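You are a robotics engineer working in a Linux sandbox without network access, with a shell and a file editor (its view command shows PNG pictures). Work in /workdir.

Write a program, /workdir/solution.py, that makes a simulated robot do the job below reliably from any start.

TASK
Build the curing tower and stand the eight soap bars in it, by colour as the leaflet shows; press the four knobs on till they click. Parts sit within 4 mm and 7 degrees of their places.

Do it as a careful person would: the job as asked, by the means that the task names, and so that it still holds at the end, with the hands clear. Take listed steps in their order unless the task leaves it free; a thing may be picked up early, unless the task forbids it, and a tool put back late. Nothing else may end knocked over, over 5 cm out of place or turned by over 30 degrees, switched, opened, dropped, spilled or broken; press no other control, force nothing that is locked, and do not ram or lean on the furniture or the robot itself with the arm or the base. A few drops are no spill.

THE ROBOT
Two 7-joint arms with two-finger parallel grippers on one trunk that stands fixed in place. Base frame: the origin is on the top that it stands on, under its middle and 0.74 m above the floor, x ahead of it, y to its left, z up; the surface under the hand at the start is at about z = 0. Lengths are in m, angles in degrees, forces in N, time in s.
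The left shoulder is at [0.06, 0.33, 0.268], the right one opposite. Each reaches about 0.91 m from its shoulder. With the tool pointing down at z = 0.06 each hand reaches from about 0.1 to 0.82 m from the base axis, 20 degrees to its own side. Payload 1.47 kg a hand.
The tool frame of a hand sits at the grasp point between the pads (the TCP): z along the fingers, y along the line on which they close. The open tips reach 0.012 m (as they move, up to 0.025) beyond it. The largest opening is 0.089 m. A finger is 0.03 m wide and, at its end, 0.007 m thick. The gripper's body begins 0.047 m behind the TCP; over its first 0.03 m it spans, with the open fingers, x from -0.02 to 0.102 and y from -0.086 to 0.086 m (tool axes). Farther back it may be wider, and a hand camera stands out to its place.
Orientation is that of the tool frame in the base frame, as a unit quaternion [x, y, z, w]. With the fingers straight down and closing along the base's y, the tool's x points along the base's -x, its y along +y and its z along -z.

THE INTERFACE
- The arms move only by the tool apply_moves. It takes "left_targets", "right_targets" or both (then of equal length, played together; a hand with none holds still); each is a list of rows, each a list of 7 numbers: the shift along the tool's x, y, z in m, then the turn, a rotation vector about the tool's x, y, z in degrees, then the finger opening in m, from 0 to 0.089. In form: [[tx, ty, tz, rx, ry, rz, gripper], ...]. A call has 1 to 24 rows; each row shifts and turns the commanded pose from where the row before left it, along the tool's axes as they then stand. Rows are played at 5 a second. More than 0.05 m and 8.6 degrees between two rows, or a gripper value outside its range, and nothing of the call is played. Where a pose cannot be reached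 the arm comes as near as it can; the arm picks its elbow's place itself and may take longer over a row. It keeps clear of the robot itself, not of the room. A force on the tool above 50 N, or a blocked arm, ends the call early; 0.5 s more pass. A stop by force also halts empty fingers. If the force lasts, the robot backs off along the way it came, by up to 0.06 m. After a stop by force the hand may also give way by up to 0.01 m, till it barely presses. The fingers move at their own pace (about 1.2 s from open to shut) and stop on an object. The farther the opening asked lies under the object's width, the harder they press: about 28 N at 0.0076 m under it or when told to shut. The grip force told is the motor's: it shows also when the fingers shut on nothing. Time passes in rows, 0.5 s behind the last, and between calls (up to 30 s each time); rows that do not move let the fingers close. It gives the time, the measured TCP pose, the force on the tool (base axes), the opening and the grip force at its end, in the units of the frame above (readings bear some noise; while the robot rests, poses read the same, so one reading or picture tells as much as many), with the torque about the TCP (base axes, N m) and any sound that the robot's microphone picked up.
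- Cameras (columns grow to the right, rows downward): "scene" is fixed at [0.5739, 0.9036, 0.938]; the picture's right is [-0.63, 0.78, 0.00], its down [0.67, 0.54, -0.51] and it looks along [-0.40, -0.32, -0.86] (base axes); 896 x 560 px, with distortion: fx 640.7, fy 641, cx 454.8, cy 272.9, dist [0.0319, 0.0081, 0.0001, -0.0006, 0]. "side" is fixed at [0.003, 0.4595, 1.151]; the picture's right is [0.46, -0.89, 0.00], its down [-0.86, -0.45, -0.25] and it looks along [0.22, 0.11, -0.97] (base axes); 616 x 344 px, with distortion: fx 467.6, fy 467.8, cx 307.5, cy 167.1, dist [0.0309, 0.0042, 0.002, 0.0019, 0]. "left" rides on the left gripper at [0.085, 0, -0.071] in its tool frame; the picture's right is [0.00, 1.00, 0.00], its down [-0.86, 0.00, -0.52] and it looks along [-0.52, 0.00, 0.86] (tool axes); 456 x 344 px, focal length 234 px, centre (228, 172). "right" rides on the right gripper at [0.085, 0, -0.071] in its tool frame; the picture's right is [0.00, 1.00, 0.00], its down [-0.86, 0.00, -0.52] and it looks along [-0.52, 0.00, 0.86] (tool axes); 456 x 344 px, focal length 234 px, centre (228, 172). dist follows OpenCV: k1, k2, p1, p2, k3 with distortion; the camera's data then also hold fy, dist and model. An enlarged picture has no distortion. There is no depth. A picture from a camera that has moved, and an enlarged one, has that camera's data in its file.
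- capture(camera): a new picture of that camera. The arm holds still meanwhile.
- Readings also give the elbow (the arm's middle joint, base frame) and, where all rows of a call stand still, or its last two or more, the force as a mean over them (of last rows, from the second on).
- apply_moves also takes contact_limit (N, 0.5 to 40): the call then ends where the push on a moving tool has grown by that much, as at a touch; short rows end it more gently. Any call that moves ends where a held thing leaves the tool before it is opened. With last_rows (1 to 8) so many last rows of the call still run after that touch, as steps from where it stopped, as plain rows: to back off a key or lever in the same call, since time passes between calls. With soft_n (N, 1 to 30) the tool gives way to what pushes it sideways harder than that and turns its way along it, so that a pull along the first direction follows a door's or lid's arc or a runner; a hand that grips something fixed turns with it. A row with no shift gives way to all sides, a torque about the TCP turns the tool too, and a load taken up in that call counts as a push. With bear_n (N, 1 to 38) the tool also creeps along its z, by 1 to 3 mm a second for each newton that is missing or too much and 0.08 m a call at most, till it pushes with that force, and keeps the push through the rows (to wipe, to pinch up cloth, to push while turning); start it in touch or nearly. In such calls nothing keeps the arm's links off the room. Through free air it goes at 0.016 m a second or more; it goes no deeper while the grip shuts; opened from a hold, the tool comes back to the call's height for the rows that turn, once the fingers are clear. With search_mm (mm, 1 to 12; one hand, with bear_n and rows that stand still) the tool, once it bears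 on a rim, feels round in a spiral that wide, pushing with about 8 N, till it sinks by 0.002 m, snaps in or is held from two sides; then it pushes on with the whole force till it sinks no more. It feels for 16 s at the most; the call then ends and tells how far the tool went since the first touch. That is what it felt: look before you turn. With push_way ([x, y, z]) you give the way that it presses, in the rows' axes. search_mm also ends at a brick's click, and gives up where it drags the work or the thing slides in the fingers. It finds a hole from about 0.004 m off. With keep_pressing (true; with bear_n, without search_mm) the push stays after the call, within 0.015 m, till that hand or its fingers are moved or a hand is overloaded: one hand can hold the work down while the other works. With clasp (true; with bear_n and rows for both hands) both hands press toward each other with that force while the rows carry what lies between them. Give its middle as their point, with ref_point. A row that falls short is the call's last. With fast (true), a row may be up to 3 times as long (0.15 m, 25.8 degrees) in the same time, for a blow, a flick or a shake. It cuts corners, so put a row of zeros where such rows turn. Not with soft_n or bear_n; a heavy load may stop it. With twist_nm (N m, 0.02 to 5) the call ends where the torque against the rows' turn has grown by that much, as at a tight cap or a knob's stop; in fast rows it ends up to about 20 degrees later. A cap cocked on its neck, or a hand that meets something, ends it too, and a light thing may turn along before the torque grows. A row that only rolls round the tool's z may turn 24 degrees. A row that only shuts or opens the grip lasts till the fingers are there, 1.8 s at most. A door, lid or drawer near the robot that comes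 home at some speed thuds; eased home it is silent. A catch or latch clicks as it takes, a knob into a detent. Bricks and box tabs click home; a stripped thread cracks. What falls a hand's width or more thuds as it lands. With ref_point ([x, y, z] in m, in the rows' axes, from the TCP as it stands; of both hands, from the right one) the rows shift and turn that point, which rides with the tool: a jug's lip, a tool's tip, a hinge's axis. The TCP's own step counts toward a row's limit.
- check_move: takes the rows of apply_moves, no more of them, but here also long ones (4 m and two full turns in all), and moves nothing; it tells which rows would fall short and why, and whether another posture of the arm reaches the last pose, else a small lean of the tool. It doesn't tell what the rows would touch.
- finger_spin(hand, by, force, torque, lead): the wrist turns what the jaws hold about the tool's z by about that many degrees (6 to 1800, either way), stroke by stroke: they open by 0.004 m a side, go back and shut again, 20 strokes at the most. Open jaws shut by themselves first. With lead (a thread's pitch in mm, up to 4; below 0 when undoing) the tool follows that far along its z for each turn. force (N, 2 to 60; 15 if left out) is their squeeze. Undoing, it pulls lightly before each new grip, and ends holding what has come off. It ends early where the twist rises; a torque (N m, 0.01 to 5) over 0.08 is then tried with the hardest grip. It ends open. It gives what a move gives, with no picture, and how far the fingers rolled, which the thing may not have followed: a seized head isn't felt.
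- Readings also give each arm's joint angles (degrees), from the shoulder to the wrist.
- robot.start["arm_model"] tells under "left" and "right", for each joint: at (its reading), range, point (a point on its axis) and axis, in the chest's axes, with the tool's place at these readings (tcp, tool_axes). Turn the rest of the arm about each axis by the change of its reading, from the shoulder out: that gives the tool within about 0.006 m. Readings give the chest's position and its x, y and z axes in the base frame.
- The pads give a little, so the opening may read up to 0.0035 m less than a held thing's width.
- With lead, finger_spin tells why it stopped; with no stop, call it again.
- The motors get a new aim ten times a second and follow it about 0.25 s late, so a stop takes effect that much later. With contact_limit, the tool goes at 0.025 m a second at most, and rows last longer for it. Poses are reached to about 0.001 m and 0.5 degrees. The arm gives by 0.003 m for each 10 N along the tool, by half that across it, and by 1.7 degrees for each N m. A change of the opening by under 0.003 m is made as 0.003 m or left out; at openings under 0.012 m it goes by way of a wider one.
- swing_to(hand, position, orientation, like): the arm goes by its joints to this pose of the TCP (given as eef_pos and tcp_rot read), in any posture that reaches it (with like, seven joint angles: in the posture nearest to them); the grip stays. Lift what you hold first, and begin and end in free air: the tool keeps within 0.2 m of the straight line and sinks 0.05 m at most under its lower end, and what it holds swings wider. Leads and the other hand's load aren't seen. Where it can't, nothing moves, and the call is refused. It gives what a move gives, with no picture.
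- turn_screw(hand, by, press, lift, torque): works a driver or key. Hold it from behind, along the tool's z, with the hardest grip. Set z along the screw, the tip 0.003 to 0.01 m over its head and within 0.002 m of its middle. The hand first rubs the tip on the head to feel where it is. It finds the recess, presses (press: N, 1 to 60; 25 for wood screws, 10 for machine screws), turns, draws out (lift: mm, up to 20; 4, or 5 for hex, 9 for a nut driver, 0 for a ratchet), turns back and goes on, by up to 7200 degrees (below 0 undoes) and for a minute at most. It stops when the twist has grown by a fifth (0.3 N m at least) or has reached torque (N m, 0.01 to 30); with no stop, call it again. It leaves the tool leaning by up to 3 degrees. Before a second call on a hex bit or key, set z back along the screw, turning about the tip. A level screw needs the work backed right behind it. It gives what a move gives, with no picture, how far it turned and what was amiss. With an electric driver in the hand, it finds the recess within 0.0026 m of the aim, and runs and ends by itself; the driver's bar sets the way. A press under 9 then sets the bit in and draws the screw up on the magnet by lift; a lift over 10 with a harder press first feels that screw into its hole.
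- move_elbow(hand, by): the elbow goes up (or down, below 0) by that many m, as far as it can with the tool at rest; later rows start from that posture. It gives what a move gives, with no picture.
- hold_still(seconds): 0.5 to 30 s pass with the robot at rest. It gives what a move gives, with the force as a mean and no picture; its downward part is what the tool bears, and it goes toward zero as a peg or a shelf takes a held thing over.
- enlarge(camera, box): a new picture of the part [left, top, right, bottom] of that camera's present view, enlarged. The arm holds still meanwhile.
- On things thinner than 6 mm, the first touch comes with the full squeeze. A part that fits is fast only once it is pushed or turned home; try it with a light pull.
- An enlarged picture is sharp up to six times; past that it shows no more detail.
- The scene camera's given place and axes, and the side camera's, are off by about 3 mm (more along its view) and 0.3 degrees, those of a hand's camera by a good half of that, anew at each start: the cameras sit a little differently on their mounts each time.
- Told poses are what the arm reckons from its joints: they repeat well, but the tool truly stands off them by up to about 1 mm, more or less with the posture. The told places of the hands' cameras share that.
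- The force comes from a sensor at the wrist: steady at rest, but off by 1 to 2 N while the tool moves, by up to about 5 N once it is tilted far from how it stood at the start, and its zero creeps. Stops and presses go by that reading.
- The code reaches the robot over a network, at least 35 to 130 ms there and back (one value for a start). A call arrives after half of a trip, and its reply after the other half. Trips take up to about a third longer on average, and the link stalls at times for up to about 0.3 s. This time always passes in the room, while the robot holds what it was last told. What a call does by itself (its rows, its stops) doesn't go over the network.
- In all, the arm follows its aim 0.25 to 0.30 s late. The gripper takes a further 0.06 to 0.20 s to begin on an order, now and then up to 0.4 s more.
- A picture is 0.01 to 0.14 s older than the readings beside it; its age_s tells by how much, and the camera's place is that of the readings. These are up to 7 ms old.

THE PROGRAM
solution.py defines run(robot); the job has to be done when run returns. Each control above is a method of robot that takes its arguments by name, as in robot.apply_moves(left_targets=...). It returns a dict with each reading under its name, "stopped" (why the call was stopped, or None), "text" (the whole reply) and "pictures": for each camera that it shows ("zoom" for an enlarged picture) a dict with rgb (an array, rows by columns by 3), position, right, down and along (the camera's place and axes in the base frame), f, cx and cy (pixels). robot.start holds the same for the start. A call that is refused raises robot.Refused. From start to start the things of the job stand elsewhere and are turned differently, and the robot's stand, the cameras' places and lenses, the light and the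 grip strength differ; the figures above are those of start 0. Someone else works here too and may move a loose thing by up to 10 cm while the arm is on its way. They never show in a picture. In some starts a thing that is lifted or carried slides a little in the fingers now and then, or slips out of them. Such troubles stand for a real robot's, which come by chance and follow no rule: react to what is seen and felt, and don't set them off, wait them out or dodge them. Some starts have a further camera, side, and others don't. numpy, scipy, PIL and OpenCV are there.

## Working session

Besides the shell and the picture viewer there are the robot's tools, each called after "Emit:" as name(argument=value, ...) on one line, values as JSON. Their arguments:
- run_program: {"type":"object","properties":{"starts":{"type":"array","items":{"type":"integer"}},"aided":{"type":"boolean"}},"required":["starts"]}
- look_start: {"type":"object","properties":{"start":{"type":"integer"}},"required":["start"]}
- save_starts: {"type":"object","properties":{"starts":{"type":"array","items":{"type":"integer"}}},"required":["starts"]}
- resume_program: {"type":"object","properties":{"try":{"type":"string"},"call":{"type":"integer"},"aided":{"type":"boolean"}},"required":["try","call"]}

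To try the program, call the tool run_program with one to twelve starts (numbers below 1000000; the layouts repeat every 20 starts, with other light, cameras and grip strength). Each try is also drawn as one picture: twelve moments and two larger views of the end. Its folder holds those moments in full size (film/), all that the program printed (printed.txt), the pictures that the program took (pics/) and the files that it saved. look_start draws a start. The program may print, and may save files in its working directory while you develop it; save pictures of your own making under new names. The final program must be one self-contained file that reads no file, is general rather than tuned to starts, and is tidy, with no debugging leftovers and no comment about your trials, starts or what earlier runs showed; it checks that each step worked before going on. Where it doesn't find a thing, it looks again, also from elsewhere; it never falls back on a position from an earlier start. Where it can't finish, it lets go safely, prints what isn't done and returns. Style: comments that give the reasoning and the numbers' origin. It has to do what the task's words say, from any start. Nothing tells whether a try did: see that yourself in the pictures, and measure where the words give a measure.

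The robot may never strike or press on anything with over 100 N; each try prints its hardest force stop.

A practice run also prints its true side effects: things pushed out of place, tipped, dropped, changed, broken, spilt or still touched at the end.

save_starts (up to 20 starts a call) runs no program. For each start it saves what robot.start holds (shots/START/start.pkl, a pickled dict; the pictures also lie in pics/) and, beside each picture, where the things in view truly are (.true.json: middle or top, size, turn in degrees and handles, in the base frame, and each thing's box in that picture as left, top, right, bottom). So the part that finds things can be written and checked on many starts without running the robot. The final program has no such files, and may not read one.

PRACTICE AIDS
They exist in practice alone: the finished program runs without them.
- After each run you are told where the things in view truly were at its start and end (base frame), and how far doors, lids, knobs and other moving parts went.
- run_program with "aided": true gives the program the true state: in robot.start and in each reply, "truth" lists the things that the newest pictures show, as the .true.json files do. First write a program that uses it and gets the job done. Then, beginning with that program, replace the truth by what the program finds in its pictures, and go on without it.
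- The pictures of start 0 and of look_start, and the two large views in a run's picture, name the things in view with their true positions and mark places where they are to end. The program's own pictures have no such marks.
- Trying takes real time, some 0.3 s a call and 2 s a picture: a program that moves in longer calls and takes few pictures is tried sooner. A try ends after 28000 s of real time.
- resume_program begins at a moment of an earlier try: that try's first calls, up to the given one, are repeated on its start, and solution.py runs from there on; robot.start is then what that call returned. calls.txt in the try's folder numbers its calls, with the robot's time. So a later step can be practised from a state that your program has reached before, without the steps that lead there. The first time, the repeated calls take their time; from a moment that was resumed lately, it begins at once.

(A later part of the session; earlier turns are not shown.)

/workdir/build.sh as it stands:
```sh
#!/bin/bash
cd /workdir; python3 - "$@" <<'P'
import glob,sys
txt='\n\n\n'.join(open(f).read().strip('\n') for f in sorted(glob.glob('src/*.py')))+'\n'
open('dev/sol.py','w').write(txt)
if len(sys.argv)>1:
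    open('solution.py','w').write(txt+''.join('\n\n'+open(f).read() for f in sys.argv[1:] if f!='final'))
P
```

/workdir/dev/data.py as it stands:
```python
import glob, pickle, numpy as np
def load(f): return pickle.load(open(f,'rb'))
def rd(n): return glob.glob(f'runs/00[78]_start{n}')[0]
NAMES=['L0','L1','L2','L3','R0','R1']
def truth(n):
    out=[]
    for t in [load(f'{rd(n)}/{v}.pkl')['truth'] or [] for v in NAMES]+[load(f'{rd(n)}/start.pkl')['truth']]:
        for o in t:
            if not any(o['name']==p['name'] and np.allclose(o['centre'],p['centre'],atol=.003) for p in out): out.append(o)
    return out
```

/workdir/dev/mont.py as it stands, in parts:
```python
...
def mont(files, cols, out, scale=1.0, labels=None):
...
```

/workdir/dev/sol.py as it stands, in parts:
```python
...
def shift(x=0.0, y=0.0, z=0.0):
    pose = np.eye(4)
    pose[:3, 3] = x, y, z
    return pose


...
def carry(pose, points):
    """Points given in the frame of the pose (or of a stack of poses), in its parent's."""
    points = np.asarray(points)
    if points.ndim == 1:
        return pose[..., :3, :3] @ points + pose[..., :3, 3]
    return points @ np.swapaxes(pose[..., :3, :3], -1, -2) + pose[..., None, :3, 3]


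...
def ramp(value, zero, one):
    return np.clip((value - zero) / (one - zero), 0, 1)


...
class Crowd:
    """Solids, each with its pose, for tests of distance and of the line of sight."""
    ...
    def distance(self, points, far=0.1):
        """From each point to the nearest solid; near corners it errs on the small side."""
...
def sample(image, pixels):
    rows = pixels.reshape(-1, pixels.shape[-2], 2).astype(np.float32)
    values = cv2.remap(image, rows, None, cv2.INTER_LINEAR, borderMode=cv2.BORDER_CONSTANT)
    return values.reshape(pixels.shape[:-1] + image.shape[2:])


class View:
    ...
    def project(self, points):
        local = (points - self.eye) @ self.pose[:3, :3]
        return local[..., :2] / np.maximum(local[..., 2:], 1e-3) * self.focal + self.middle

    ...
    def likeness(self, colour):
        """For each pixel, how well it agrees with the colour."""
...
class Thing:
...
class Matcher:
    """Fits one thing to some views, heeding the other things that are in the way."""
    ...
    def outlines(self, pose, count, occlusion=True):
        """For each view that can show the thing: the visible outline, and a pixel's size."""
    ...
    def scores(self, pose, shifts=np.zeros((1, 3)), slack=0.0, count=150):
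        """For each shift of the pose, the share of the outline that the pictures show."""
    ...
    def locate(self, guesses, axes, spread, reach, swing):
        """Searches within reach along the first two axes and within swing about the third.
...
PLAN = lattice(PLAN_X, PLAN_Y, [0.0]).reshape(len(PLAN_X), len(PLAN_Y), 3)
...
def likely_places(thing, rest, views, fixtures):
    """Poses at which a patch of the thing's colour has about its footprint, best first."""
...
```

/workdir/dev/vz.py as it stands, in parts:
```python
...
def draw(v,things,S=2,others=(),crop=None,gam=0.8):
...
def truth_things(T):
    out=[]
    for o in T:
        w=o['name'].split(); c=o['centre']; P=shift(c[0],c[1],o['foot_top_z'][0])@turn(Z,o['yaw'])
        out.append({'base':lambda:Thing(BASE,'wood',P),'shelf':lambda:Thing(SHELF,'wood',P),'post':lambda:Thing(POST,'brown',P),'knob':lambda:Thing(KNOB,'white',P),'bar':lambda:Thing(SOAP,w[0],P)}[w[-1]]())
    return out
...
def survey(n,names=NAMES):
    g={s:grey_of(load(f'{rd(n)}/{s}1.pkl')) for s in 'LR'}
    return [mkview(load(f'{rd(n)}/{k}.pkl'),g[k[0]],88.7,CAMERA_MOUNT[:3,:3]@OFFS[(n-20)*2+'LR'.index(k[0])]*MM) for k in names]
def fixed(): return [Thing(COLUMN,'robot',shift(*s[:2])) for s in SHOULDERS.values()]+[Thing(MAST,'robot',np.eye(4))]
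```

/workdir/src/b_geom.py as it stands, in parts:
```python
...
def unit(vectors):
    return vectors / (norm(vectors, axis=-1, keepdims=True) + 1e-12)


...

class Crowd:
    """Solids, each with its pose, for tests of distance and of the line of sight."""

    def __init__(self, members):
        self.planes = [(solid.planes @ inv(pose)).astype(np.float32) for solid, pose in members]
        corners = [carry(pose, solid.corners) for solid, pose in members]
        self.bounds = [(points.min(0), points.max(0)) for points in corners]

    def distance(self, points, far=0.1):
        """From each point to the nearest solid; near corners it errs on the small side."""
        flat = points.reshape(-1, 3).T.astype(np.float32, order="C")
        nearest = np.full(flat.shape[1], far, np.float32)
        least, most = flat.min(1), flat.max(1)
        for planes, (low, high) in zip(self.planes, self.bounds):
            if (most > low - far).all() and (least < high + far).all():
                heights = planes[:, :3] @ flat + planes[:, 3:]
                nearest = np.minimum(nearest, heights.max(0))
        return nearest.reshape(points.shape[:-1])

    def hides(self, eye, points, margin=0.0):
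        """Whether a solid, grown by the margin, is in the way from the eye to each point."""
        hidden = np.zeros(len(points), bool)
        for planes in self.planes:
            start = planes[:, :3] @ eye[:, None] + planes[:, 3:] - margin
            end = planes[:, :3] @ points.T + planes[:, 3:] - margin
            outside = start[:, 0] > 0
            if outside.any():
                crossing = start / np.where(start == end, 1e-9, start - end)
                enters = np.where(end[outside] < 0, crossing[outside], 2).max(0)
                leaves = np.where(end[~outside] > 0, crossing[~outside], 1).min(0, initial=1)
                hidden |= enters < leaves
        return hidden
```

```bash
cd /workdir; cat dev/e1.py dev/t2.py dev/t3.py dev/mont.py; ls runs; ls runs/007_start20; cat runs/007_start20/solution.py | tail -50
```

```text
def extra(d): return [l for l in d['text'].split('\n') if not l.startswith(('left_','right_','chest','time_s','left joints'))]
def profile(L,x,y,z0,z1,dz,fmax):
    for z in np.arange(z0,z1,-dz):
        d=L.go([x,y,z/1000],still=3)
        print(f'  z {z:.1f} p',L.p*1000,'F',np.array(d['left_mean force']),'T',L.Tq*100,L.w,extra(d))
        if extra(d): print(d.keys())
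        if L.F[2]>fmax: break
def run(robot):
    robot.start=robot.hold_still(seconds=0.5)
    L=Arm(robot,'left'); L.g=0; L.cp=np.array([.215,.5,.143]); L.cR=down(180)
    L.go([.215,.5,.149]); L.go(g=0.03); L.go([.215,.5,.26]); L.shot('tower')
    L.swing([0.34,0.319,0.25],down(180)); L.go([0.34,0.319,0.07],g=0.04); L.shot('preknob'); L.go([0.34,0.319,0.028]); L.go(g=0.0); L.show('grip'); L.go([0.34,0.319,0.22]); L.shot('heldknob')
    L.swing([0.246,0.392,0.22],down(180)); L.go([0.246,0.392,0.166]); L.shot('aboveknob')
    profile(L,0.246,0.392,162,135,1,28)
    L.go(L.p+[0,0,0.003],still=3); L.show('pull')
    L.go(L.cp-[0,0,0.003]); L.go(g=0.04); L.go(L.cp+[0,0,0.06]); L.shot('afterknob')
    L.swing([0.179,0.754,0.25],down(-112-90)); L.go([0.179,0.754,0.052]); L.go(g=0.0); L.go([0.179,0.754,0.25])
    L.swing([0.215,0.566,0.25],down(180)); L.go([0.215,0.566,0.18]); L.shot('abovesoap')
    profile(L,0.215,0.5665,173,150,1.5,8)
    L.go(L.p); L.go(g=0.028); L.go(L.cp+[0,0,0.08]); L.shot('aftersoap')
exec(open('dev/vz.py').read())
def tips(h,thick,tip,rec,px,ch):
    def plate(x,ys,z): return Solid([(s*a,y,b) for s in(-1,1) for y in ys for a,b in((x,-25),(x,z-ch),(x-ch,z))])
    return Shape([s for side in(-1,1) for s in (plate(15,side*np.array([h+2.5,h+thick]),tip),plate(px,side*np.array([h,h+2.5]),tip-rec))])
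out=[];ims=[]
a=list(map(float,sys.argv[1:])); S=tips(44.4,*a)
for n in range(20,40):
    for side,nm in(('L','L1'),('R','R1')):
        g=grey_of(load(f'{rd(n)}/{nm}.pkl')); row=[]
        for names in([f'tip{side}0',f'tip{side}1'],[side+'0'],[side+'1']):
            vs=[]
            for k in names:
                p=load(f'{rd(n)}/{k}.pkl'); v=View(p,CAMERA_MOUNT,g); v.raw=p['rgb']; vs.append(v)
            t=Thing(S,'black',np.eye(4)); m=Matcher(t,vs)
            P=np.eye(4)
            for r in(.005,.001): P=m.fit(P,np.eye(3),[5,5,5,.01,.01,.01],r)
            t.pose=P; s=m.scores(P)[0]; o=-P[:3,3]*1000@CAMERA_MOUNT[:3,:3]; row.append([*o,s])
        out.append(row)
out=np.array(out); print(out[:,0].mean(0),out[:,0].std(0))
for k in(1,2): d=out[:,k]-out[:,0]; print(d.mean(0),d.std(0),abs(d).max(0),out[:,k,3].min())
np.save('dev/offs.npy',out[:,0,:3])
g=grey_of(load('runs/012_start0/heldknob.pkl'))
for f in('002_start0/c0','002_start0/c1','004_start0/baseA'):
    v=View(load(f'runs/{f}.pkl'),CAMERA_MOUNT,g); m=Matcher(Thing(S,'black',np.eye(4)),[v]); P=np.eye(4)
    for r in(.005,.001): P=m.fit(P,np.eye(3),[5,5,5,.01,.01,.01],r)
    print(-P[:3,3]*1000@CAMERA_MOUNT[:3,:3],m.scores(P))
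exec(open('dev/vz.py').read())
ims=[]
for n in range(20,40):
    V=survey(n); F=fixed(); s=load(rd(n)+'/start.pkl')
    g=grey_of(load(f'{rd(n)}/R1.pkl')); v=mkview(s['pictures']['right'],g,88.7,CAMERA_MOUNT[:3,:3]@OFFS[(n-20)*2+1]*MM); V=[v]+V
    T=Thing(TUB_LID,'blue'); m=Matcher(T,V,F)
    T.pose,s2=max([m.locate([shift(.58,y)],UPRIGHT,(10,10,10,.1,.1,1),.1,0) for y in(-.1,.05,.2)],key=lambda e:e[1])
    L=Thing(LEAFLET,'white'); m=Matcher(L,V[:1]+V[-2:],F)
    L.pose,s=max([m.locate([shift(.5,y)],UPRIGHT,RESTING,.1,20) for y in(-.2,-.35,-.5)],key=lambda e:e[1])
    print(n,'tub',T.pose[:3,3]*1000,round(s2,2),'cake leaflet',L.pose[:2,3]*1000,turn_of(L.pose)[2].round(),round(s,2))
import cv2, numpy as np, sys, os
def mont(files, cols, out, scale=1.0, labels=None):
    ims=[]
    for i,f in enumerate(files):
        im=cv2.imread(f) if isinstance(f,str) else f
        if im is None: im=np.zeros((100,100,3),np.uint8)
        im=cv2.resize(im,None,fx=scale,fy=scale,interpolation=cv2.INTER_AREA if scale<1 else cv2.INTER_CUBIC)
        if labels: cv2.putText(im,str(labels[i]),(5,20),0,0.7,(0,255,255),2)
        ims.append(im)
    h=max(i.shape[0] for i in ims); w=max(i.shape[1] for i in ims)
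    rows=(len(ims)+cols-1)//cols
    M=np.zeros((rows*h,cols*w,3),np.uint8)
    for k,im in enumerate(ims):
        r,c=divmod(k,cols); M[r*h:r*h+im.shape[0],c*w:c*w+im.shape[1]]=im
    cv2.imwrite(out,M)
if __name__=='__main__':
    for j in range(0,20,6):
        ids=list(range(j,min(j+6,20)))
        mont([f'shots/{i}/pics/000_scene.png' for i in ids],2,f'dev/m_scene{j}.png',0.9,ids)
002_start0
003_start0
004_start0
005_start0
006_start0
007_start20
007_start21
007_start22
007_start23
007_start24
007_start25
007_start26
007_start27
007_start28
007_start29
008_start30
008_start31
008_start32
008_start33
008_start34
008_start35
008_start36
008_start37
008_start38
008_start39
009_start0
010_start0
011_start0
012_start0
L0.pkl
L1.pkl
L2.pkl
L3.pkl
R0.pkl
R1.pkl
calls.txt
film
film.png
pics
printed.txt
solution.py
start.pkl
tipL0.pkl
tipL1.pkl
tipR0.pkl
tipR1.pkl
        d4=np.einsum('...ji,j->...i',ry(q4),UP)+FO
        d6=np.einsum('...ji,...j->...i',R6,d)
        ph=np.arctan2(-d6[...,0],d6[...,2]); dq=np.arccos(d4[...,2]/np.hypot(d6[...,0],d6[...,2]))
    out=[]
    for s in (1,-1):
        q6=ph+s*dq; d5=np.einsum('...ij,...j->...i',ry(q6),d6)
        q5=np.arctan2(d4[...,1],d4[...,0])-np.arctan2(d5[...,1],d5[...,0])
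        R3=R6@ry(-q6)@rz(-q5)@ry(-q4)
        for t in (1,-1):
            q2=t*np.arccos(np.clip(R3[...,2,2],-1,1))
            q1=np.arctan2(t*R3[...,1,2],t*R3[...,0,2]); q3=np.arctan2(t*R3[...,2,1],-t*R3[...,2,0])
            q=np.stack([q1,q2,q3,q4,q5,q6,q7*SG[side][6]+0*q1],-1)*SG[side]
            w=(q+np.pi)%(2*np.pi)-np.pi; w[...,3]=q4
            w[~((w>=LO)&(w<=HI)).all(-1)]=np.nan
            out.append(w)
    return np.array(out)
def natural(side,p,R):
    q=ik(side,np.array(p),R,np.radians(np.arange(-170,171,2.))).reshape(-1,7); q=q[np.isfinite(q[:,0])]
    if not len(q): return None
    c=q[:,2]**2+0.3*q[:,4]**2+0.02*(q**2).sum(1)
    return q[np.argmin(c)]
CR=np.array([[0,1,0],[-0.856,0,-0.517],[-0.517,0,0.856]]).T
def lookpose(c,t,dn):
    c=np.array(c);a=np.array(t)-c;a/=np.linalg.norm(a);d=np.array([np.cos(np.radians(dn)),np.sin(np.radians(dn)),0]);d-=a*(a@d);d/=np.linalg.norm(d)
    R=Rot.from_matrix(np.c_[np.cross(d,a),d,a]@CR.T).as_matrix(); return c-R@[0.085,0,-0.071],R
def run(robot):
    def swing(side,p,R):
        q=natural(side,p,R)
        d=robot.swing_to(hand=side,position=list(map(float,p)),orientation=[float(v) for v in Rot.from_matrix(R).as_quat()],like=[float(v) for v in np.degrees(q)])
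        if d['stopped']: print(d['stopped'])
        last[side]={k:v for k,v in d.items() if k not in('pictures','truth','text')}
        return d
    def shot(side,name):
        d=robot.capture(camera=side); p=d['pictures'][side]; p['truth']=d.get('truth'); p['read']={k:v for k,v in d.items() if k not in('pictures','truth','text')}
        pickle.dump(p,open(name+'.pkl','wb'))
    def tips(side,name):
        for k,b in enumerate(([80,190,171,259],[285,190,376,259])):
            d=robot.enlarge(camera=side,box=b); p=d['pictures']['zoom']; p['keys']=list(d); p['read']=last[side]
            pickle.dump(p,open(f'{name}{k}.pkl','wb'))
    last={}
    pickle.dump(robot.start,open('start.pkl','wb'))
    swing('right',[0.4,-0.4,0.36],down(170))
    for i,v in enumerate([((0.25,0.72,0.42),(0.2,0.64,0),-120),((0.38,0.45,0.42),(0.28,0.42,0),-160),((0.38,0.15,0.42),(0.28,0.18,0),155)]):
        swing('left',*lookpose(*v)); shot('left',f'L{i}')
        if i==0: tips('left','tipL')
    swing('left',[0.33,0.45,0.34],down(60)); swing('left',[0.33,0.45,0.34],down(0,-10)); shot('left','L3')
    swing('left',[0.07,0.73,0.34],down(0))
    for i,v in enumerate([((0.25,-0.12,0.42),(0.14,-0.08,0),-160),((0.22,0.1,0.42),(0.12,0.12,0),-150)]):
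        swing('right',*lookpose(*v)); shot('right',f'R{i}')
        if i==1: tips('right','tipR')
```

View /workdir/start0/pics/000_scene.png

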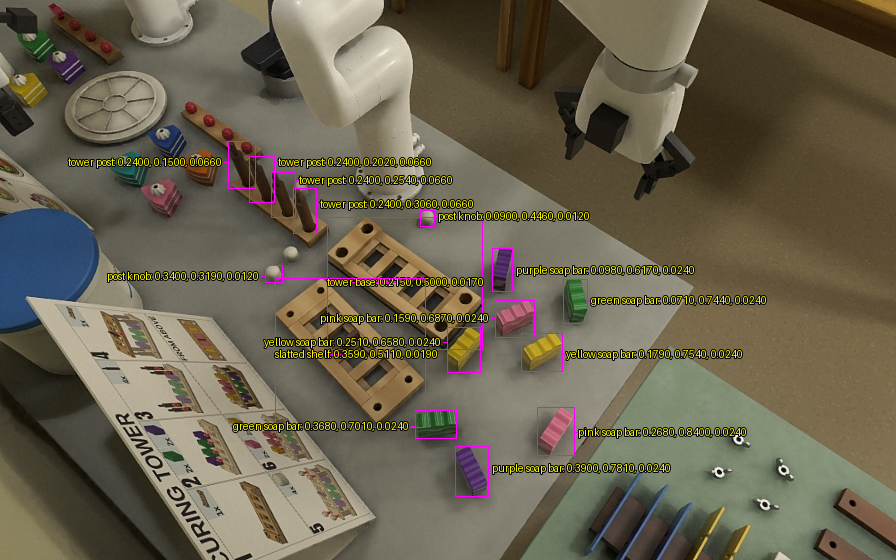

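```bash
cd /workdir; cat > dev/t4.py <<'E'
exec(open('dev/vz.py').read())
n=int(sys.argv[1]); V=survey(n); T=truth_things(truth(n))
mont([draw(v,T,1,T) for v in V],3,'dev/o.png',1.2,NAMES)
E
python3 dev/t4.py 22
```

```text
(no output)
```

View /workdir/dev/o.png

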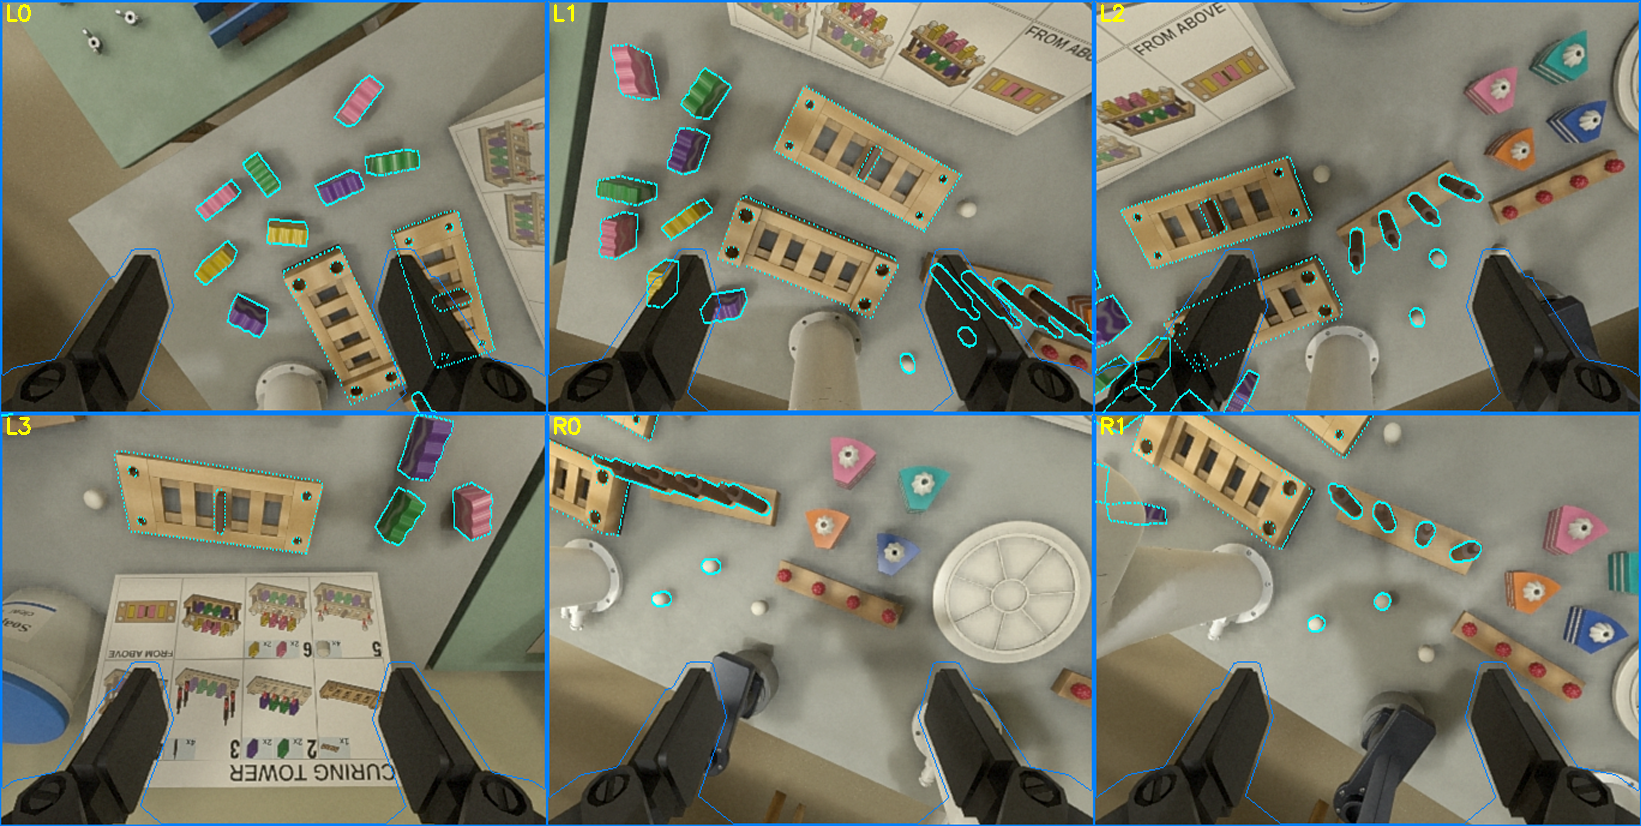

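```bash
cd /workdir; cat > dev/t5.py <<'E'
exec(open('dev/vz.py').read())
import time
def cands(thing,rest,views,others,k):
    crowd=Crowd([m for o in others for m in o.members]); m=Matcher(thing,views,others); out=[]
    for s0,guess in likely_places(thing,rest,views,crowd):
        if len(out)>=k: break
        if crowd.distance(carry(guess,thing.shape.centre)[None])[0]<0.005: continue
        pose,s=m.locate([guess],UPRIGHT,RESTING,0.012,10)
        if any(norm(pose[:3,3]-p[:3,3])<0.012 for _,_,p in out): continue
        out.append((s,s0,pose))
    return sorted(out,key=lambda e:-e[0])
for n in map(int,sys.argv[1:]):
    V=survey(n); F=fixed(); T=truth_things(truth(n)); t0=time.time()
    L=Thing(LEAFLET,'white'); m=Matcher(L,V,F)
    L.pose,s=max([m.locate([shift(.5,y)],UPRIGHT,RESTING,.1,35) for y in(.2,.35,.5,.65)],key=lambda e:e[1]); F.append(L)
    line=f'{n} '
    for nm,sh,c,cnt,z in [('base',BASE,'wood',1,0),('shelf',SHELF,'wood',1,0),('post',POST,'brown',4,.006)]+[(c,SOAP,c,2,0) for c in('purple','green','pink','yellow')]+[('knob',KNOB,'white',4,0)]:
        C=cands(Thing(sh,c),shift(z=z),V,F,cnt+(3 if nm!='knob' else 8))
        line+=f'| {nm} '
        for s,s0,p in C[:cnt+2]:
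            d=min([norm(t.pose[:2,3]-p[:2,3]) for t in T if t.shape is sh and t.colour==c]+[1])*1000
            line+=f'{s*100:.0f}/{s0*100:.0f}'+(f'[{d:.1f}] ' if d<9 else f'x({p[0,3]:.2f},{p[1,3]:.2f}) ' if s>.3 else 'x ')
        F+=[Thing(sh,c,p) for s,s0,p in C[:cnt]]
    print(line,round(time.time()-t0))
E
export OMP_NUM_THREADS=1; (python3 dev/t5.py 20 21 22 23 > /tmp/a & python3 dev/t5.py 24 25 26 27 > /tmp/b; wait; cat /tmp/a /tmp/b)
```

```text
20 | base 65/64[0.8] 46/71x(0.36,0.51) 42/73x(-0.13,0.75) | shelf 83/69[0.3] 36/54x(-0.14,0.79) 36/56x(-0.14,0.75) | post 64/56[1.1] 62/50[1.8] 60/59[1.4] 58/51[1.4] 18/52x 10/35x | purple 76/61[0.7] 59/69[0.9] 47/51x(0.26,-0.35) 41/50x(0.28,-0.37) | green 78/55[1.0] 73/52[1.8] | pink 91/77[1.0] 79/65[1.4] 31/42x(0.35,0.05) 25/49x | yellow 70/61[0.6] 65/57[0.2] 64/50x(0.35,-0.35) 37/48x(0.34,-0.37) | knob 64/644x(0.63,0.24) 56/270x(0.49,0.91) 41/345x(0.31,-0.37) 41/272x(0.12,0.90) 36/400x(0.26,0.02) 36/563x(0.35,-0.05)  41
21 | base 76/70[1.6] 54/74x(0.38,0.29) 28/53x | shelf 86/68[0.7] 30/48x(-0.14,0.49) 24/46x | post 58/47[1.1] 55/47[1.6] 19/63x 13/62x 13/55x 12/51x | purple 75/59[1.5] 58/53[0.9] | green 76/60[0.9] 54/41[1.6] | pink 85/58[1.1] 77/53[0.8] 41/51x(0.36,-0.13) 30/37x | yellow 75/70[0.8] 62/54[0.6] 57/55x(0.30,0.89) 53/70x(0.25,0.92) | knob 86/1101x(0.27,-0.25) 58/853x(0.36,-0.25) 46/477x(0.39,0.83) 38/773x(0.27,-0.16) 34/780x(0.32,0.82) 32/646x(0.26,0.89)  37
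22 | base 69/68[0.9] 46/74x(0.37,0.38) 44/60x(-0.13,0.11) | shelf 85/70[1.5] 40/47x(0.38,0.46) 37/55x(-0.14,0.16) | post 58/55[1.9] 57/49[0.3] 57/54[0.5] 53/47[1.0] 22/58x 11/42x | purple 70/54[1.8] 52/41[1.3] | green 74/69[1.6] 68/56[1.2] | pink 90/54[1.1] 80/58[0.9] 35/57x(0.35,-0.04) 29/46x | yellow 73/67[1.1] 49/80[0.7] | knob 43/527x(0.31,0.90) 42/514x(0.27,-0.14) 39/614x(0.35,-0.17) 38/333x(0.23,0.90) 35/406x(0.28,-0.06) 33/249x(0.23,0.91)  36
23 | base 47/76x(0.38,0.51) 44/67x(-0.13,-0.23) 41/67x(-0.13,-0.10) | shelf 37/55x(-0.14,-0.18) 35/54x(-0.14,-0.10) 31/60x(0.22,0.41) | post 61/60[0.3] 57/57[0.2] 55/55[0.7] 54/52[0.1] 21/52x 9/46x | purple 65/52[1.3] 52/51[1.1] | green 62/58[0.6] 54/63[0.8] | pink 85/58[1.1] 75/60[1.1] 37/58x(0.35,-0.04) 29/46x | yellow 64/55[0.6] 40/34[1.1] | knob 46/508x(0.31,0.90) 40/628x(0.35,-0.17) 37/476x(0.28,-0.06) 37/325x(0.23,0.89) 36/296x(0.13,0.77) 35/624x(0.27,-0.16)  29
24 | base 70/68[1.5] 45/71x(0.40,0.54) 45/72x(-0.13,-0.23) | shelf 83/70[1.7] 43/55x(-0.13,-0.34) 40/60x(-0.13,-0.29) | post 62/50[0.8] 60/54[0.6] 59/48[1.3] 58/51[1.1] 13/58x 12/44x | purple 65/60[0.5] 34/53[7.9] | green 52/58[0.8] 51/65[0.7] | pink 90/59[1.1] 80/67[1.3] 37/50x(0.27,0.72) 35/56x(0.36,-0.03) | yellow 55/63[0.7] 46/74[1.4] | knob 43/603x(0.35,-0.17) 38/373x(0.27,-0.14) 37/510x(0.31,0.90) 37/366x(0.28,0.90) 36/312x(0.23,0.90) 35/311x(0.28,-0.05)  39
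25 | base 56/63[0.5] 42/72x(0.38,0.21) 33/55x(-0.13,0.15) | shelf 69/66[3.5] 28/44x 13/44x | post 55/57[3.7] 49/47[0.8] 49/53[2.8] 17/57x 15/41x 12/55x | purple 64/61[2.4] 56/47[0.9] 21/43x | green 79/58[4.2] 41/49[2.6] | pink 77/58[3.6] 69/49[4.1] 41/38x(0.36,-0.24) 33/56x(0.35,-0.23) | yellow 47/43[3.0] 46/69[4.0] 35/34x(0.32,0.80) 22/39x | knob 100/1771x(0.37,-0.36) 79/1420x(0.27,-0.36) 76/1059x(0.27,-0.25) 65/438x(0.50,0.80) 46/794x(0.37,0.86) 34/499x(0.34,0.83)  36
26 | base 73/65[1.8] 50/71x(0.34,0.30) 26/60x | shelf 82/65[0.5] 36/51x(-0.14,0.48) 25/48x | post 64/52[1.7] 28/55x 24/71x 17/61x 15/59x 11/67x | purple 84/60[1.7] 79/43[0.4] 24/44x | green 90/59[0.3] 60/68[1.1] | pink 95/59[1.5] 83/56[1.1] 43/51x(0.36,-0.13) 29/45x | yellow 73/64[0.7] 66/53[0.6] 63/82x(0.25,0.92) 38/64x(0.25,0.88) | knob 71/1116x(0.27,-0.25) 67/677x(0.23,0.95) 56/760x(0.37,-0.25) 49/494x(0.28,0.87) 43/430x(0.39,0.83) 39/441x(0.21,0.90)  34
27 | base 48/71x(-0.13,-0.09) 47/73x(0.38,0.39) 45/73x(-0.13,-0.16) | shelf 85/66[0.6] 48/70x(-0.13,-0.34) 47/82x(-0.13,-0.35) | post 61/55[1.9] 55/58[1.8] 51/44[1.4] 47/41[2.0] 20/51x 13/47x | purple 82/55[1.1] 60/39[1.4] 13/43x | green 63/66[1.7] 63/62[0.2] | pink 94/58[1.3] 89/58[0.7] 38/43x(0.36,-0.05) 37/58x(0.35,-0.04) | yellow 72/59[0.4] 67/56[0.8] | knob 50/550x(0.30,0.90) 44/787x(0.35,-0.17) 38/290x(0.20,-0.21) 36/353x(0.23,0.90) 35/420x(0.28,-0.05) 35/307x(0.32,-0.14)  28
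```

```bash
cd /workdir; python3 - <<'E'
import re
s=open('src/b_geom.py').read()
a=s.index('class Crowd:')
s=s[:a]+'''class Crowd:
    """Solids, each with its pose, for tests of distance and of the line of sight."""

    def __init__(self, members):
        self.planes = [(solid.planes @ inv(pose)).astype(np.float32) for solid, pose in members]
        corners = [carry(pose, solid.corners) for solid, pose in members]
        self.lows = np.reshape([points.min(0) for points in corners], (-1, 3))
        self.highs = np.reshape([points.max(0) for points in corners], (-1, 3))

    def distance(self, points, far=0.1):
        """From each point to the nearest solid; near corners it errs on the small side."""
        flat = points.reshape(-1, 3).T.astype(np.float32, order="C")
        nearest = np.full(flat.shape[1], far, np.float32)
        lows, highs = np.float32(self.lows - far), np.float32(self.highs + far)
        for i in np.flatnonzero(((flat.max(1) > lows) & (flat.min(1) < highs)).all(1)):
            near = ((flat > lows[i, :, None]) & (flat < highs[i, :, None])).all(0)
            heights = self.planes[i][:, :3] @ flat[:, near] + self.planes[i][:, 3:]
            nearest[near] = np.minimum(nearest[near], heights.max(0))
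        return nearest.reshape(points.shape[:-1])

    def hides(self, eye, points, margin=0.0):
        """Whether a solid, grown by the margin, is in the way from the eye to each point."""
        hidden = np.zeros(len(points), bool)
        rays = unit(points - eye)
        offsets = (self.lows + self.highs) / 2 - eye
        radii = norm(self.highs - self.lows, axis=1) / 2 + margin
        passing = (offsets ** 2).sum(1)[:, None] - (offsets @ rays.T) ** 2 < radii[:, None] ** 2
        for i in np.flatnonzero(passing.any(1)):
            planes = self.planes[i]
            start = planes[:, :3] @ eye[:, None] + planes[:, 3:] - margin
            end = planes[:, :3] @ points[passing[i]].T + planes[:, 3:] - margin
            outside = start[:, 0] > 0
            if outside.any():
                crossing = start / np.where(start == end, 1e-9, start - end)
                enters = np.where(end[outside] < 0, crossing[outside], 2).max(0)
                leaves = np.where(end[~outside] > 0, crossing[~outside], 1).min(0, initial=1)
                hidden[passing[i]] |= enters < leaves
        return hidden
'''
open('src/b_geom.py','w').write(s)
E
./build.sh; cat > dev/t6.py <<'E'
exec(open('dev/vz.py').read())
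ims=[]
for n in map(int,sys.argv[1:]):
    V=survey(n); tot=0;cnt=0;best=0
    for v in V:
        px=v.project(PLAN); ok=(sample(v.valid,px)>.99); tot=tot+sample(v.rgb,px)*ok[...,None]; cnt=cnt+ok
        best=np.maximum(best,sample(v.likeness('grey'),px)*ok)
    im=(tot/np.maximum(cnt,1)[...,None]).astype(np.uint8)[:,:,::-1]
    ims+=[im[::-1,::-1].copy(),cv2.cvtColor((best*255).astype(np.uint8),cv2.COLOR_GRAY2BGR)[::-1,::-1].copy()]
mont(ims,4,'dev/o.png',1)
E
python3 dev/t6.py 20 21 23 25 27 38
```

```text
(no output)
```

View /workdir/dev/o.png

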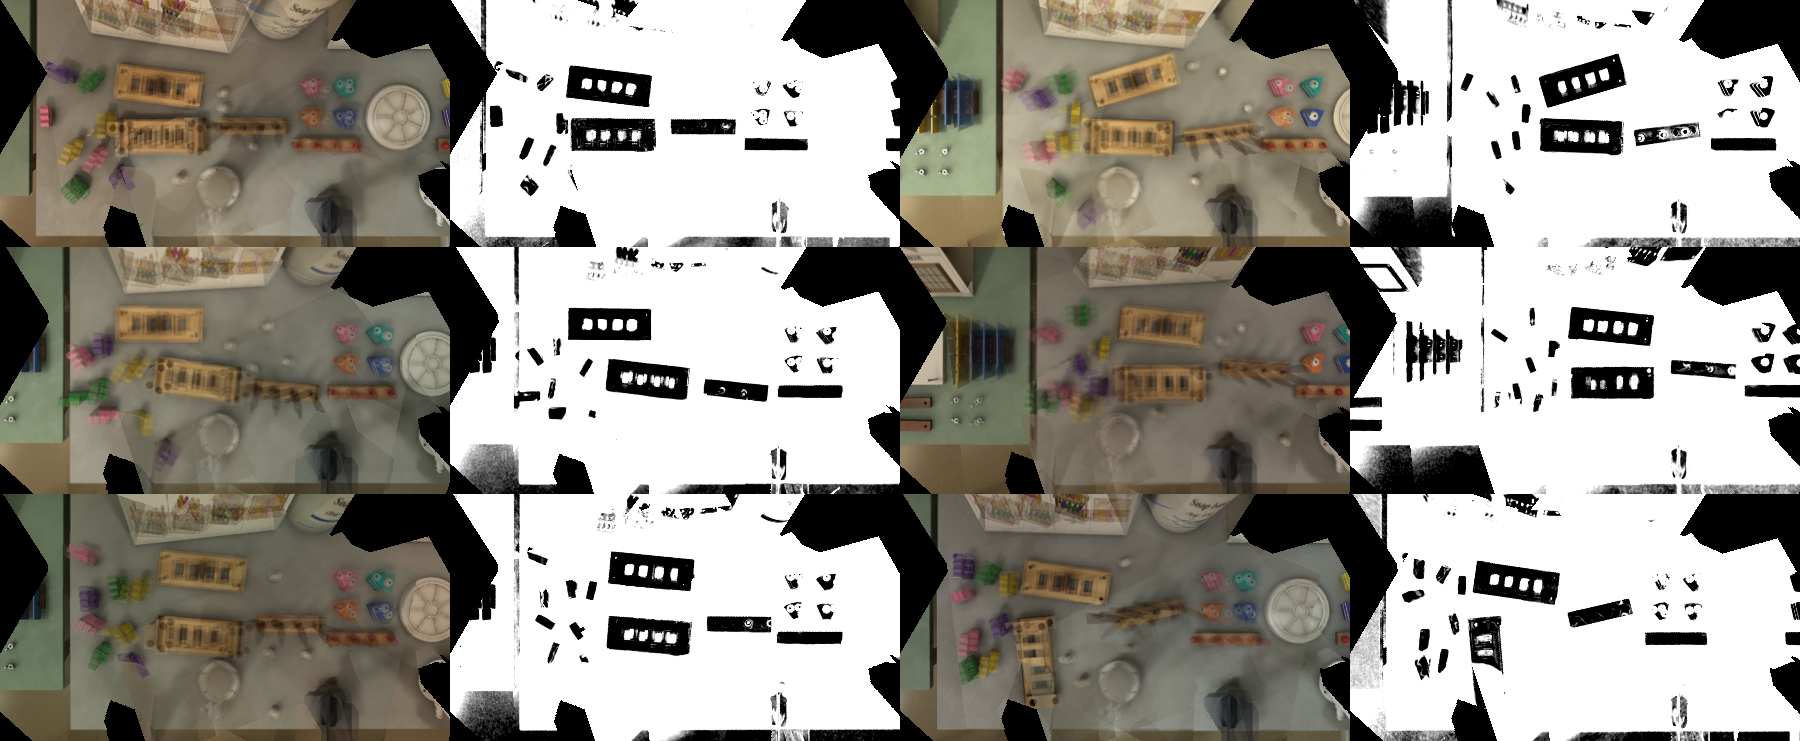

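```bash
cd /workdir; cat > dev/t7.py <<'E'
exec(open('dev/vz.py').read())
rows=[]
for n,c in((23,'yellow'),(24,'purple'),(25,'green'),(24,'yellow')):
    V=survey(n); T=truth_things(truth(n)); 
    for t in T:
        if t.colour==c:
            ims=[];lab=[]
            for v in V[:4]:
                p=v.project(t.centre).astype(int)
                if not(20<p[0]<436 and 20<p[1]<324): continue
                m=Matcher(t,[v],[o for o in T if o is not t]+fixed()); 
                cr=[max(p[0]-30,0),max(p[1]-30,0),p[0]+30,p[1]+30]
                ims.append(draw(v,[t],3,T,cr)); lab.append(f'{n} {m.scores(t.pose)[0]:.2f}')
                ims.append(cv2.cvtColor(cv2.resize((255*v.likeness(c)).astype(np.uint8)[cr[1]:cr[3],cr[0]:cr[2]],None,fx=3,fy=3),cv2.COLOR_GRAY2BGR)); lab.append('')
            rows+=list(zip(ims,lab))[:4]
mont([r[0] for r in rows],8,'dev/o.png',1,[r[1] for r in rows])
E
python3 dev/t7.py
```

```text
(no output)
```

View /workdir/dev/o.png

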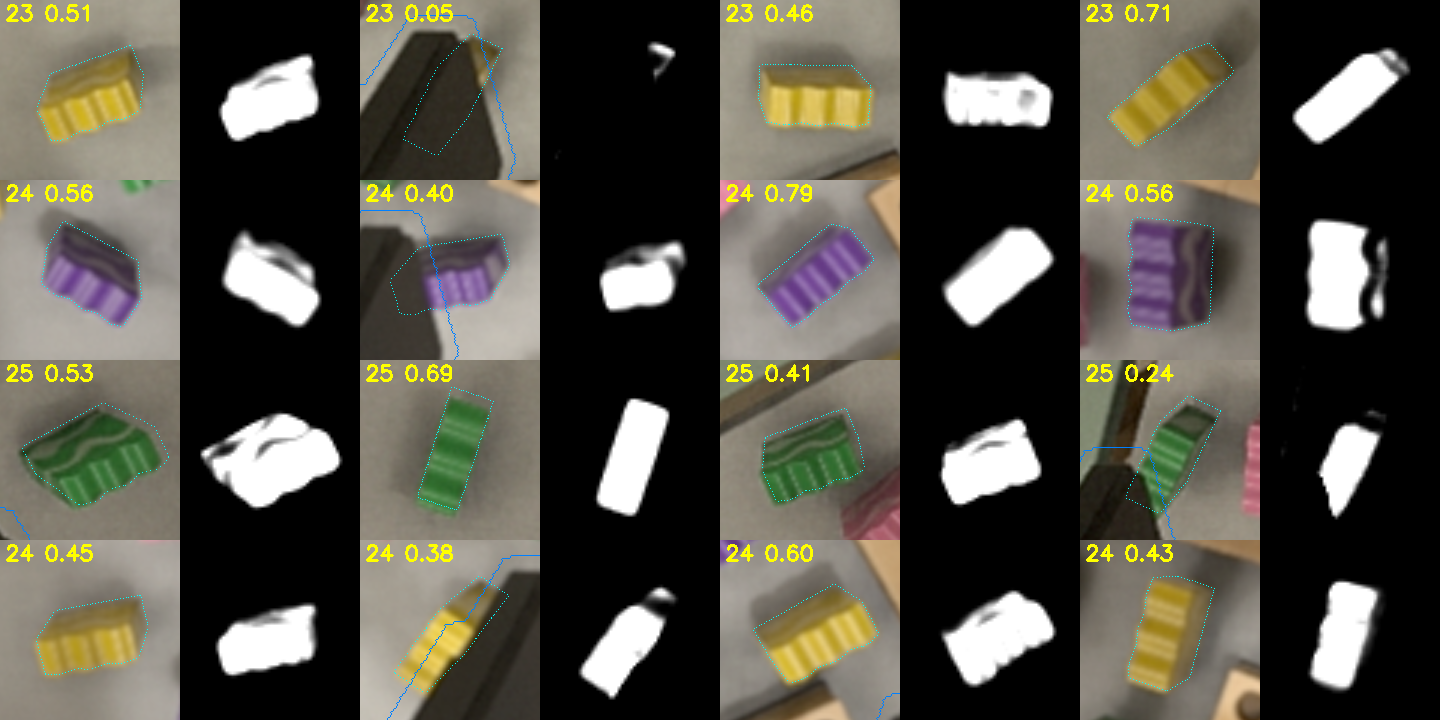

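```bash
cd /workdir; cat > dev/t8.py <<'E'
exec(open('dev/vz.py').read())
import pickle,os
if not os.path.exists('dev/pairs.pkl'):
    D={}
    for n in range(20,40):
        V=survey(n); T=truth_things(truth(n))
        for t in T:
            O=[o for o in T if o is not t]+fixed()
            for v in V:
                m=Matcher(t,[v],O)
                if not any(len(P)>100 and sample(v.valid,v.project(P)).mean()>.7 for _,P,_,_ in m.outlines(t.pose,200)): continue
                pose=m.fit(t.pose,UPRIGHT,(2,2,.5,.1,.1,1),.003)
                for _,P,o,px in m.outlines(pose,150):
                    a,b=v.project(P-o*1.6*px),v.project(P+o*1.6*px); ok=sample(v.valid,a)*sample(v.valid,b)>.99
                    f=lambda p:np.stack([cv2.remap(x,p[None].astype(np.float32),None,cv2.INTER_NEAREST)[0] for x in(v.hue,v.saturation,v.light)],1)[ok]
                    D.setdefault(t.colour,[]).append((n,np.c_[f(a),f(b)]))
    pickle.dump(D,open('dev/pairs.pkl','wb'))
D=pickle.load(open('dev/pairs.pkl','rb'))
A={c:np.vstack([x for n,x in D[c]]) for c in D}; N={c:np.hstack([[n]*len(x) for n,x in D[c]]) for c in D}
def like(c,p,x):
    l=ramp(abs((x[:,0]-p[0]+180)%360-180)/p[1],1.4,.8)*ramp(x[:,1],p[2],p[3])
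    if c=='wood': l=l*ramp(x[:,2],p[4],p[5])
    if c=='brown': l=l*ramp(x[:,2],p[4],p[5])
    return l
def st(c,p,o): return like(c,p,A[o][:,:3])-like(c,p,A[o][:,3:])
def per(c,p): s=st(c,p,c); return np.array([s[N[c]==n].mean() for n in range(20,40)])
def obj(c,p):
    if p[3]<p[2]+.08: return -9
    if len(p)>4 and abs(p[5]-p[4])<.25: return -9
    s=per(c,p); return .5*s.mean()+.5*np.sort(s)[:4].mean()-.5*max(like(c,p,A[o][:,:3]).mean() for o in A if o!=c)-like(c,p,A['white'][:,3:]).mean()
for c in('wood','brown','yellow','green','purple','pink'):
    p=np.array(COLOURS[c]+{'wood':(-.9,-.4),'brown':(-.2,-.6)}.get(c,()),float); st0=np.array([4,4,.04,.04,.1,.1])[:len(p)]
    rep=lambda: print(c,p,'mean %.2f min %.2f'%(per(c,p).mean(),per(c,p).min()),{o:round(float(like(c,p,A[o][:,:3]).mean()),2) for o in A if o!=c})
    rep()
    for k in(1,1,1,1,1,.5,.5,.5):
        for i in range(len(p)):
            p=max([p+d*k*st0*(np.arange(len(p))==i) for d in(0,-1,1)],key=lambda q:obj(c,q))
    rep()
w=A['white']; print('knob inner',np.percentile(w[:,1],[10,50,90]),np.percentile(w[:,2]-w[:,5],[5,10,25,50,75,90]),'table sat',np.percentile(w[:,4],[10,50,90,99]))
E
python3 dev/t8.py
```

```text
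wood [ 5.   12.    0.15  0.28 -0.9  -0.4 ] mean 0.84 min 0.69 {'brown': 0.23, 'purple': 0.0, 'green': 0.0, 'yellow': 0.2, 'pink': 0.0, 'white': 0.0}
wood [ 3.   12.    0.15  0.24 -0.65 -0.35] mean 0.84 min 0.74 {'brown': 0.15, 'purple': 0.0, 'green': 0.0, 'yellow': 0.1, 'pink': 0.0, 'white': 0.0}
brown [-14.    20.     0.08   0.2   -0.2   -0.6 ] mean 0.66 min 0.58 {'wood': 0.12, 'purple': 0.0, 'green': 0.0, 'yellow': 0.01, 'pink': 0.02, 'white': 0.02}
brown [-12.    26.     0.08   0.16  -0.25  -0.5 ] mean 0.77 min 0.67 {'wood': 0.16, 'purple': 0.0, 'green': 0.0, 'yellow': 0.11, 'pink': 0.05, 'white': 0.04}
yellow [27.  10.   0.4  0.8] mean 0.67 min 0.51 {'wood': 0.0, 'brown': 0.0, 'purple': 0.0, 'green': 0.0, 'pink': 0.0, 'white': 0.0}
yellow [21.   10.    0.14  0.54] mean 0.86 min 0.81 {'wood': 0.03, 'brown': 0.02, 'purple': 0.0, 'green': 0.0, 'pink': 0.0, 'white': 0.0}
green [103.    25.     0.15   0.4 ] mean 0.70 min 0.53 {'wood': 0.0, 'brown': 0.0, 'purple': 0.0, 'yellow': 0.0, 'pink': 0.0, 'white': 0.0}
green [85.   33.    0.05  0.14] mean 0.92 min 0.81 {'wood': 0.0, 'brown': 0.0, 'purple': 0.0, 'yellow': 0.0, 'pink': 0.0, 'white': 0.0}
purple [-122.     25.      0.15    0.4 ] mean 0.76 min 0.61 {'wood': 0.0, 'brown': 0.0, 'green': 0.0, 'yellow': 0.0, 'pink': 0.0, 'white': 0.0}
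purple [-112.     27.      0.15    0.24] mean 0.86 min 0.76 {'wood': 0.0, 'brown': 0.0, 'green': 0.0, 'yellow': 0.0, 'pink': 0.0, 'white': 0.0}
pink [-55.    26.     0.15   0.35] mean 0.90 min 0.80 {'wood': 0.0, 'brown': 0.01, 'purple': 0.0, 'green': 0.0, 'yellow': 0.0, 'white': 0.0}
pink [-57.    26.     0.17   0.25] mean 0.95 min 0.88 {'wood': 0.0, 'brown': 0.01, 'purple': 0.0, 'green': 0.0, 'yellow': 0.0, 'white': 0.0}
knob inner [0.02 0.05 0.11] [-0.46 -0.35 -0.12  0.24  0.39  0.48] table sat [0.03 0.06 0.11 0.17]
```

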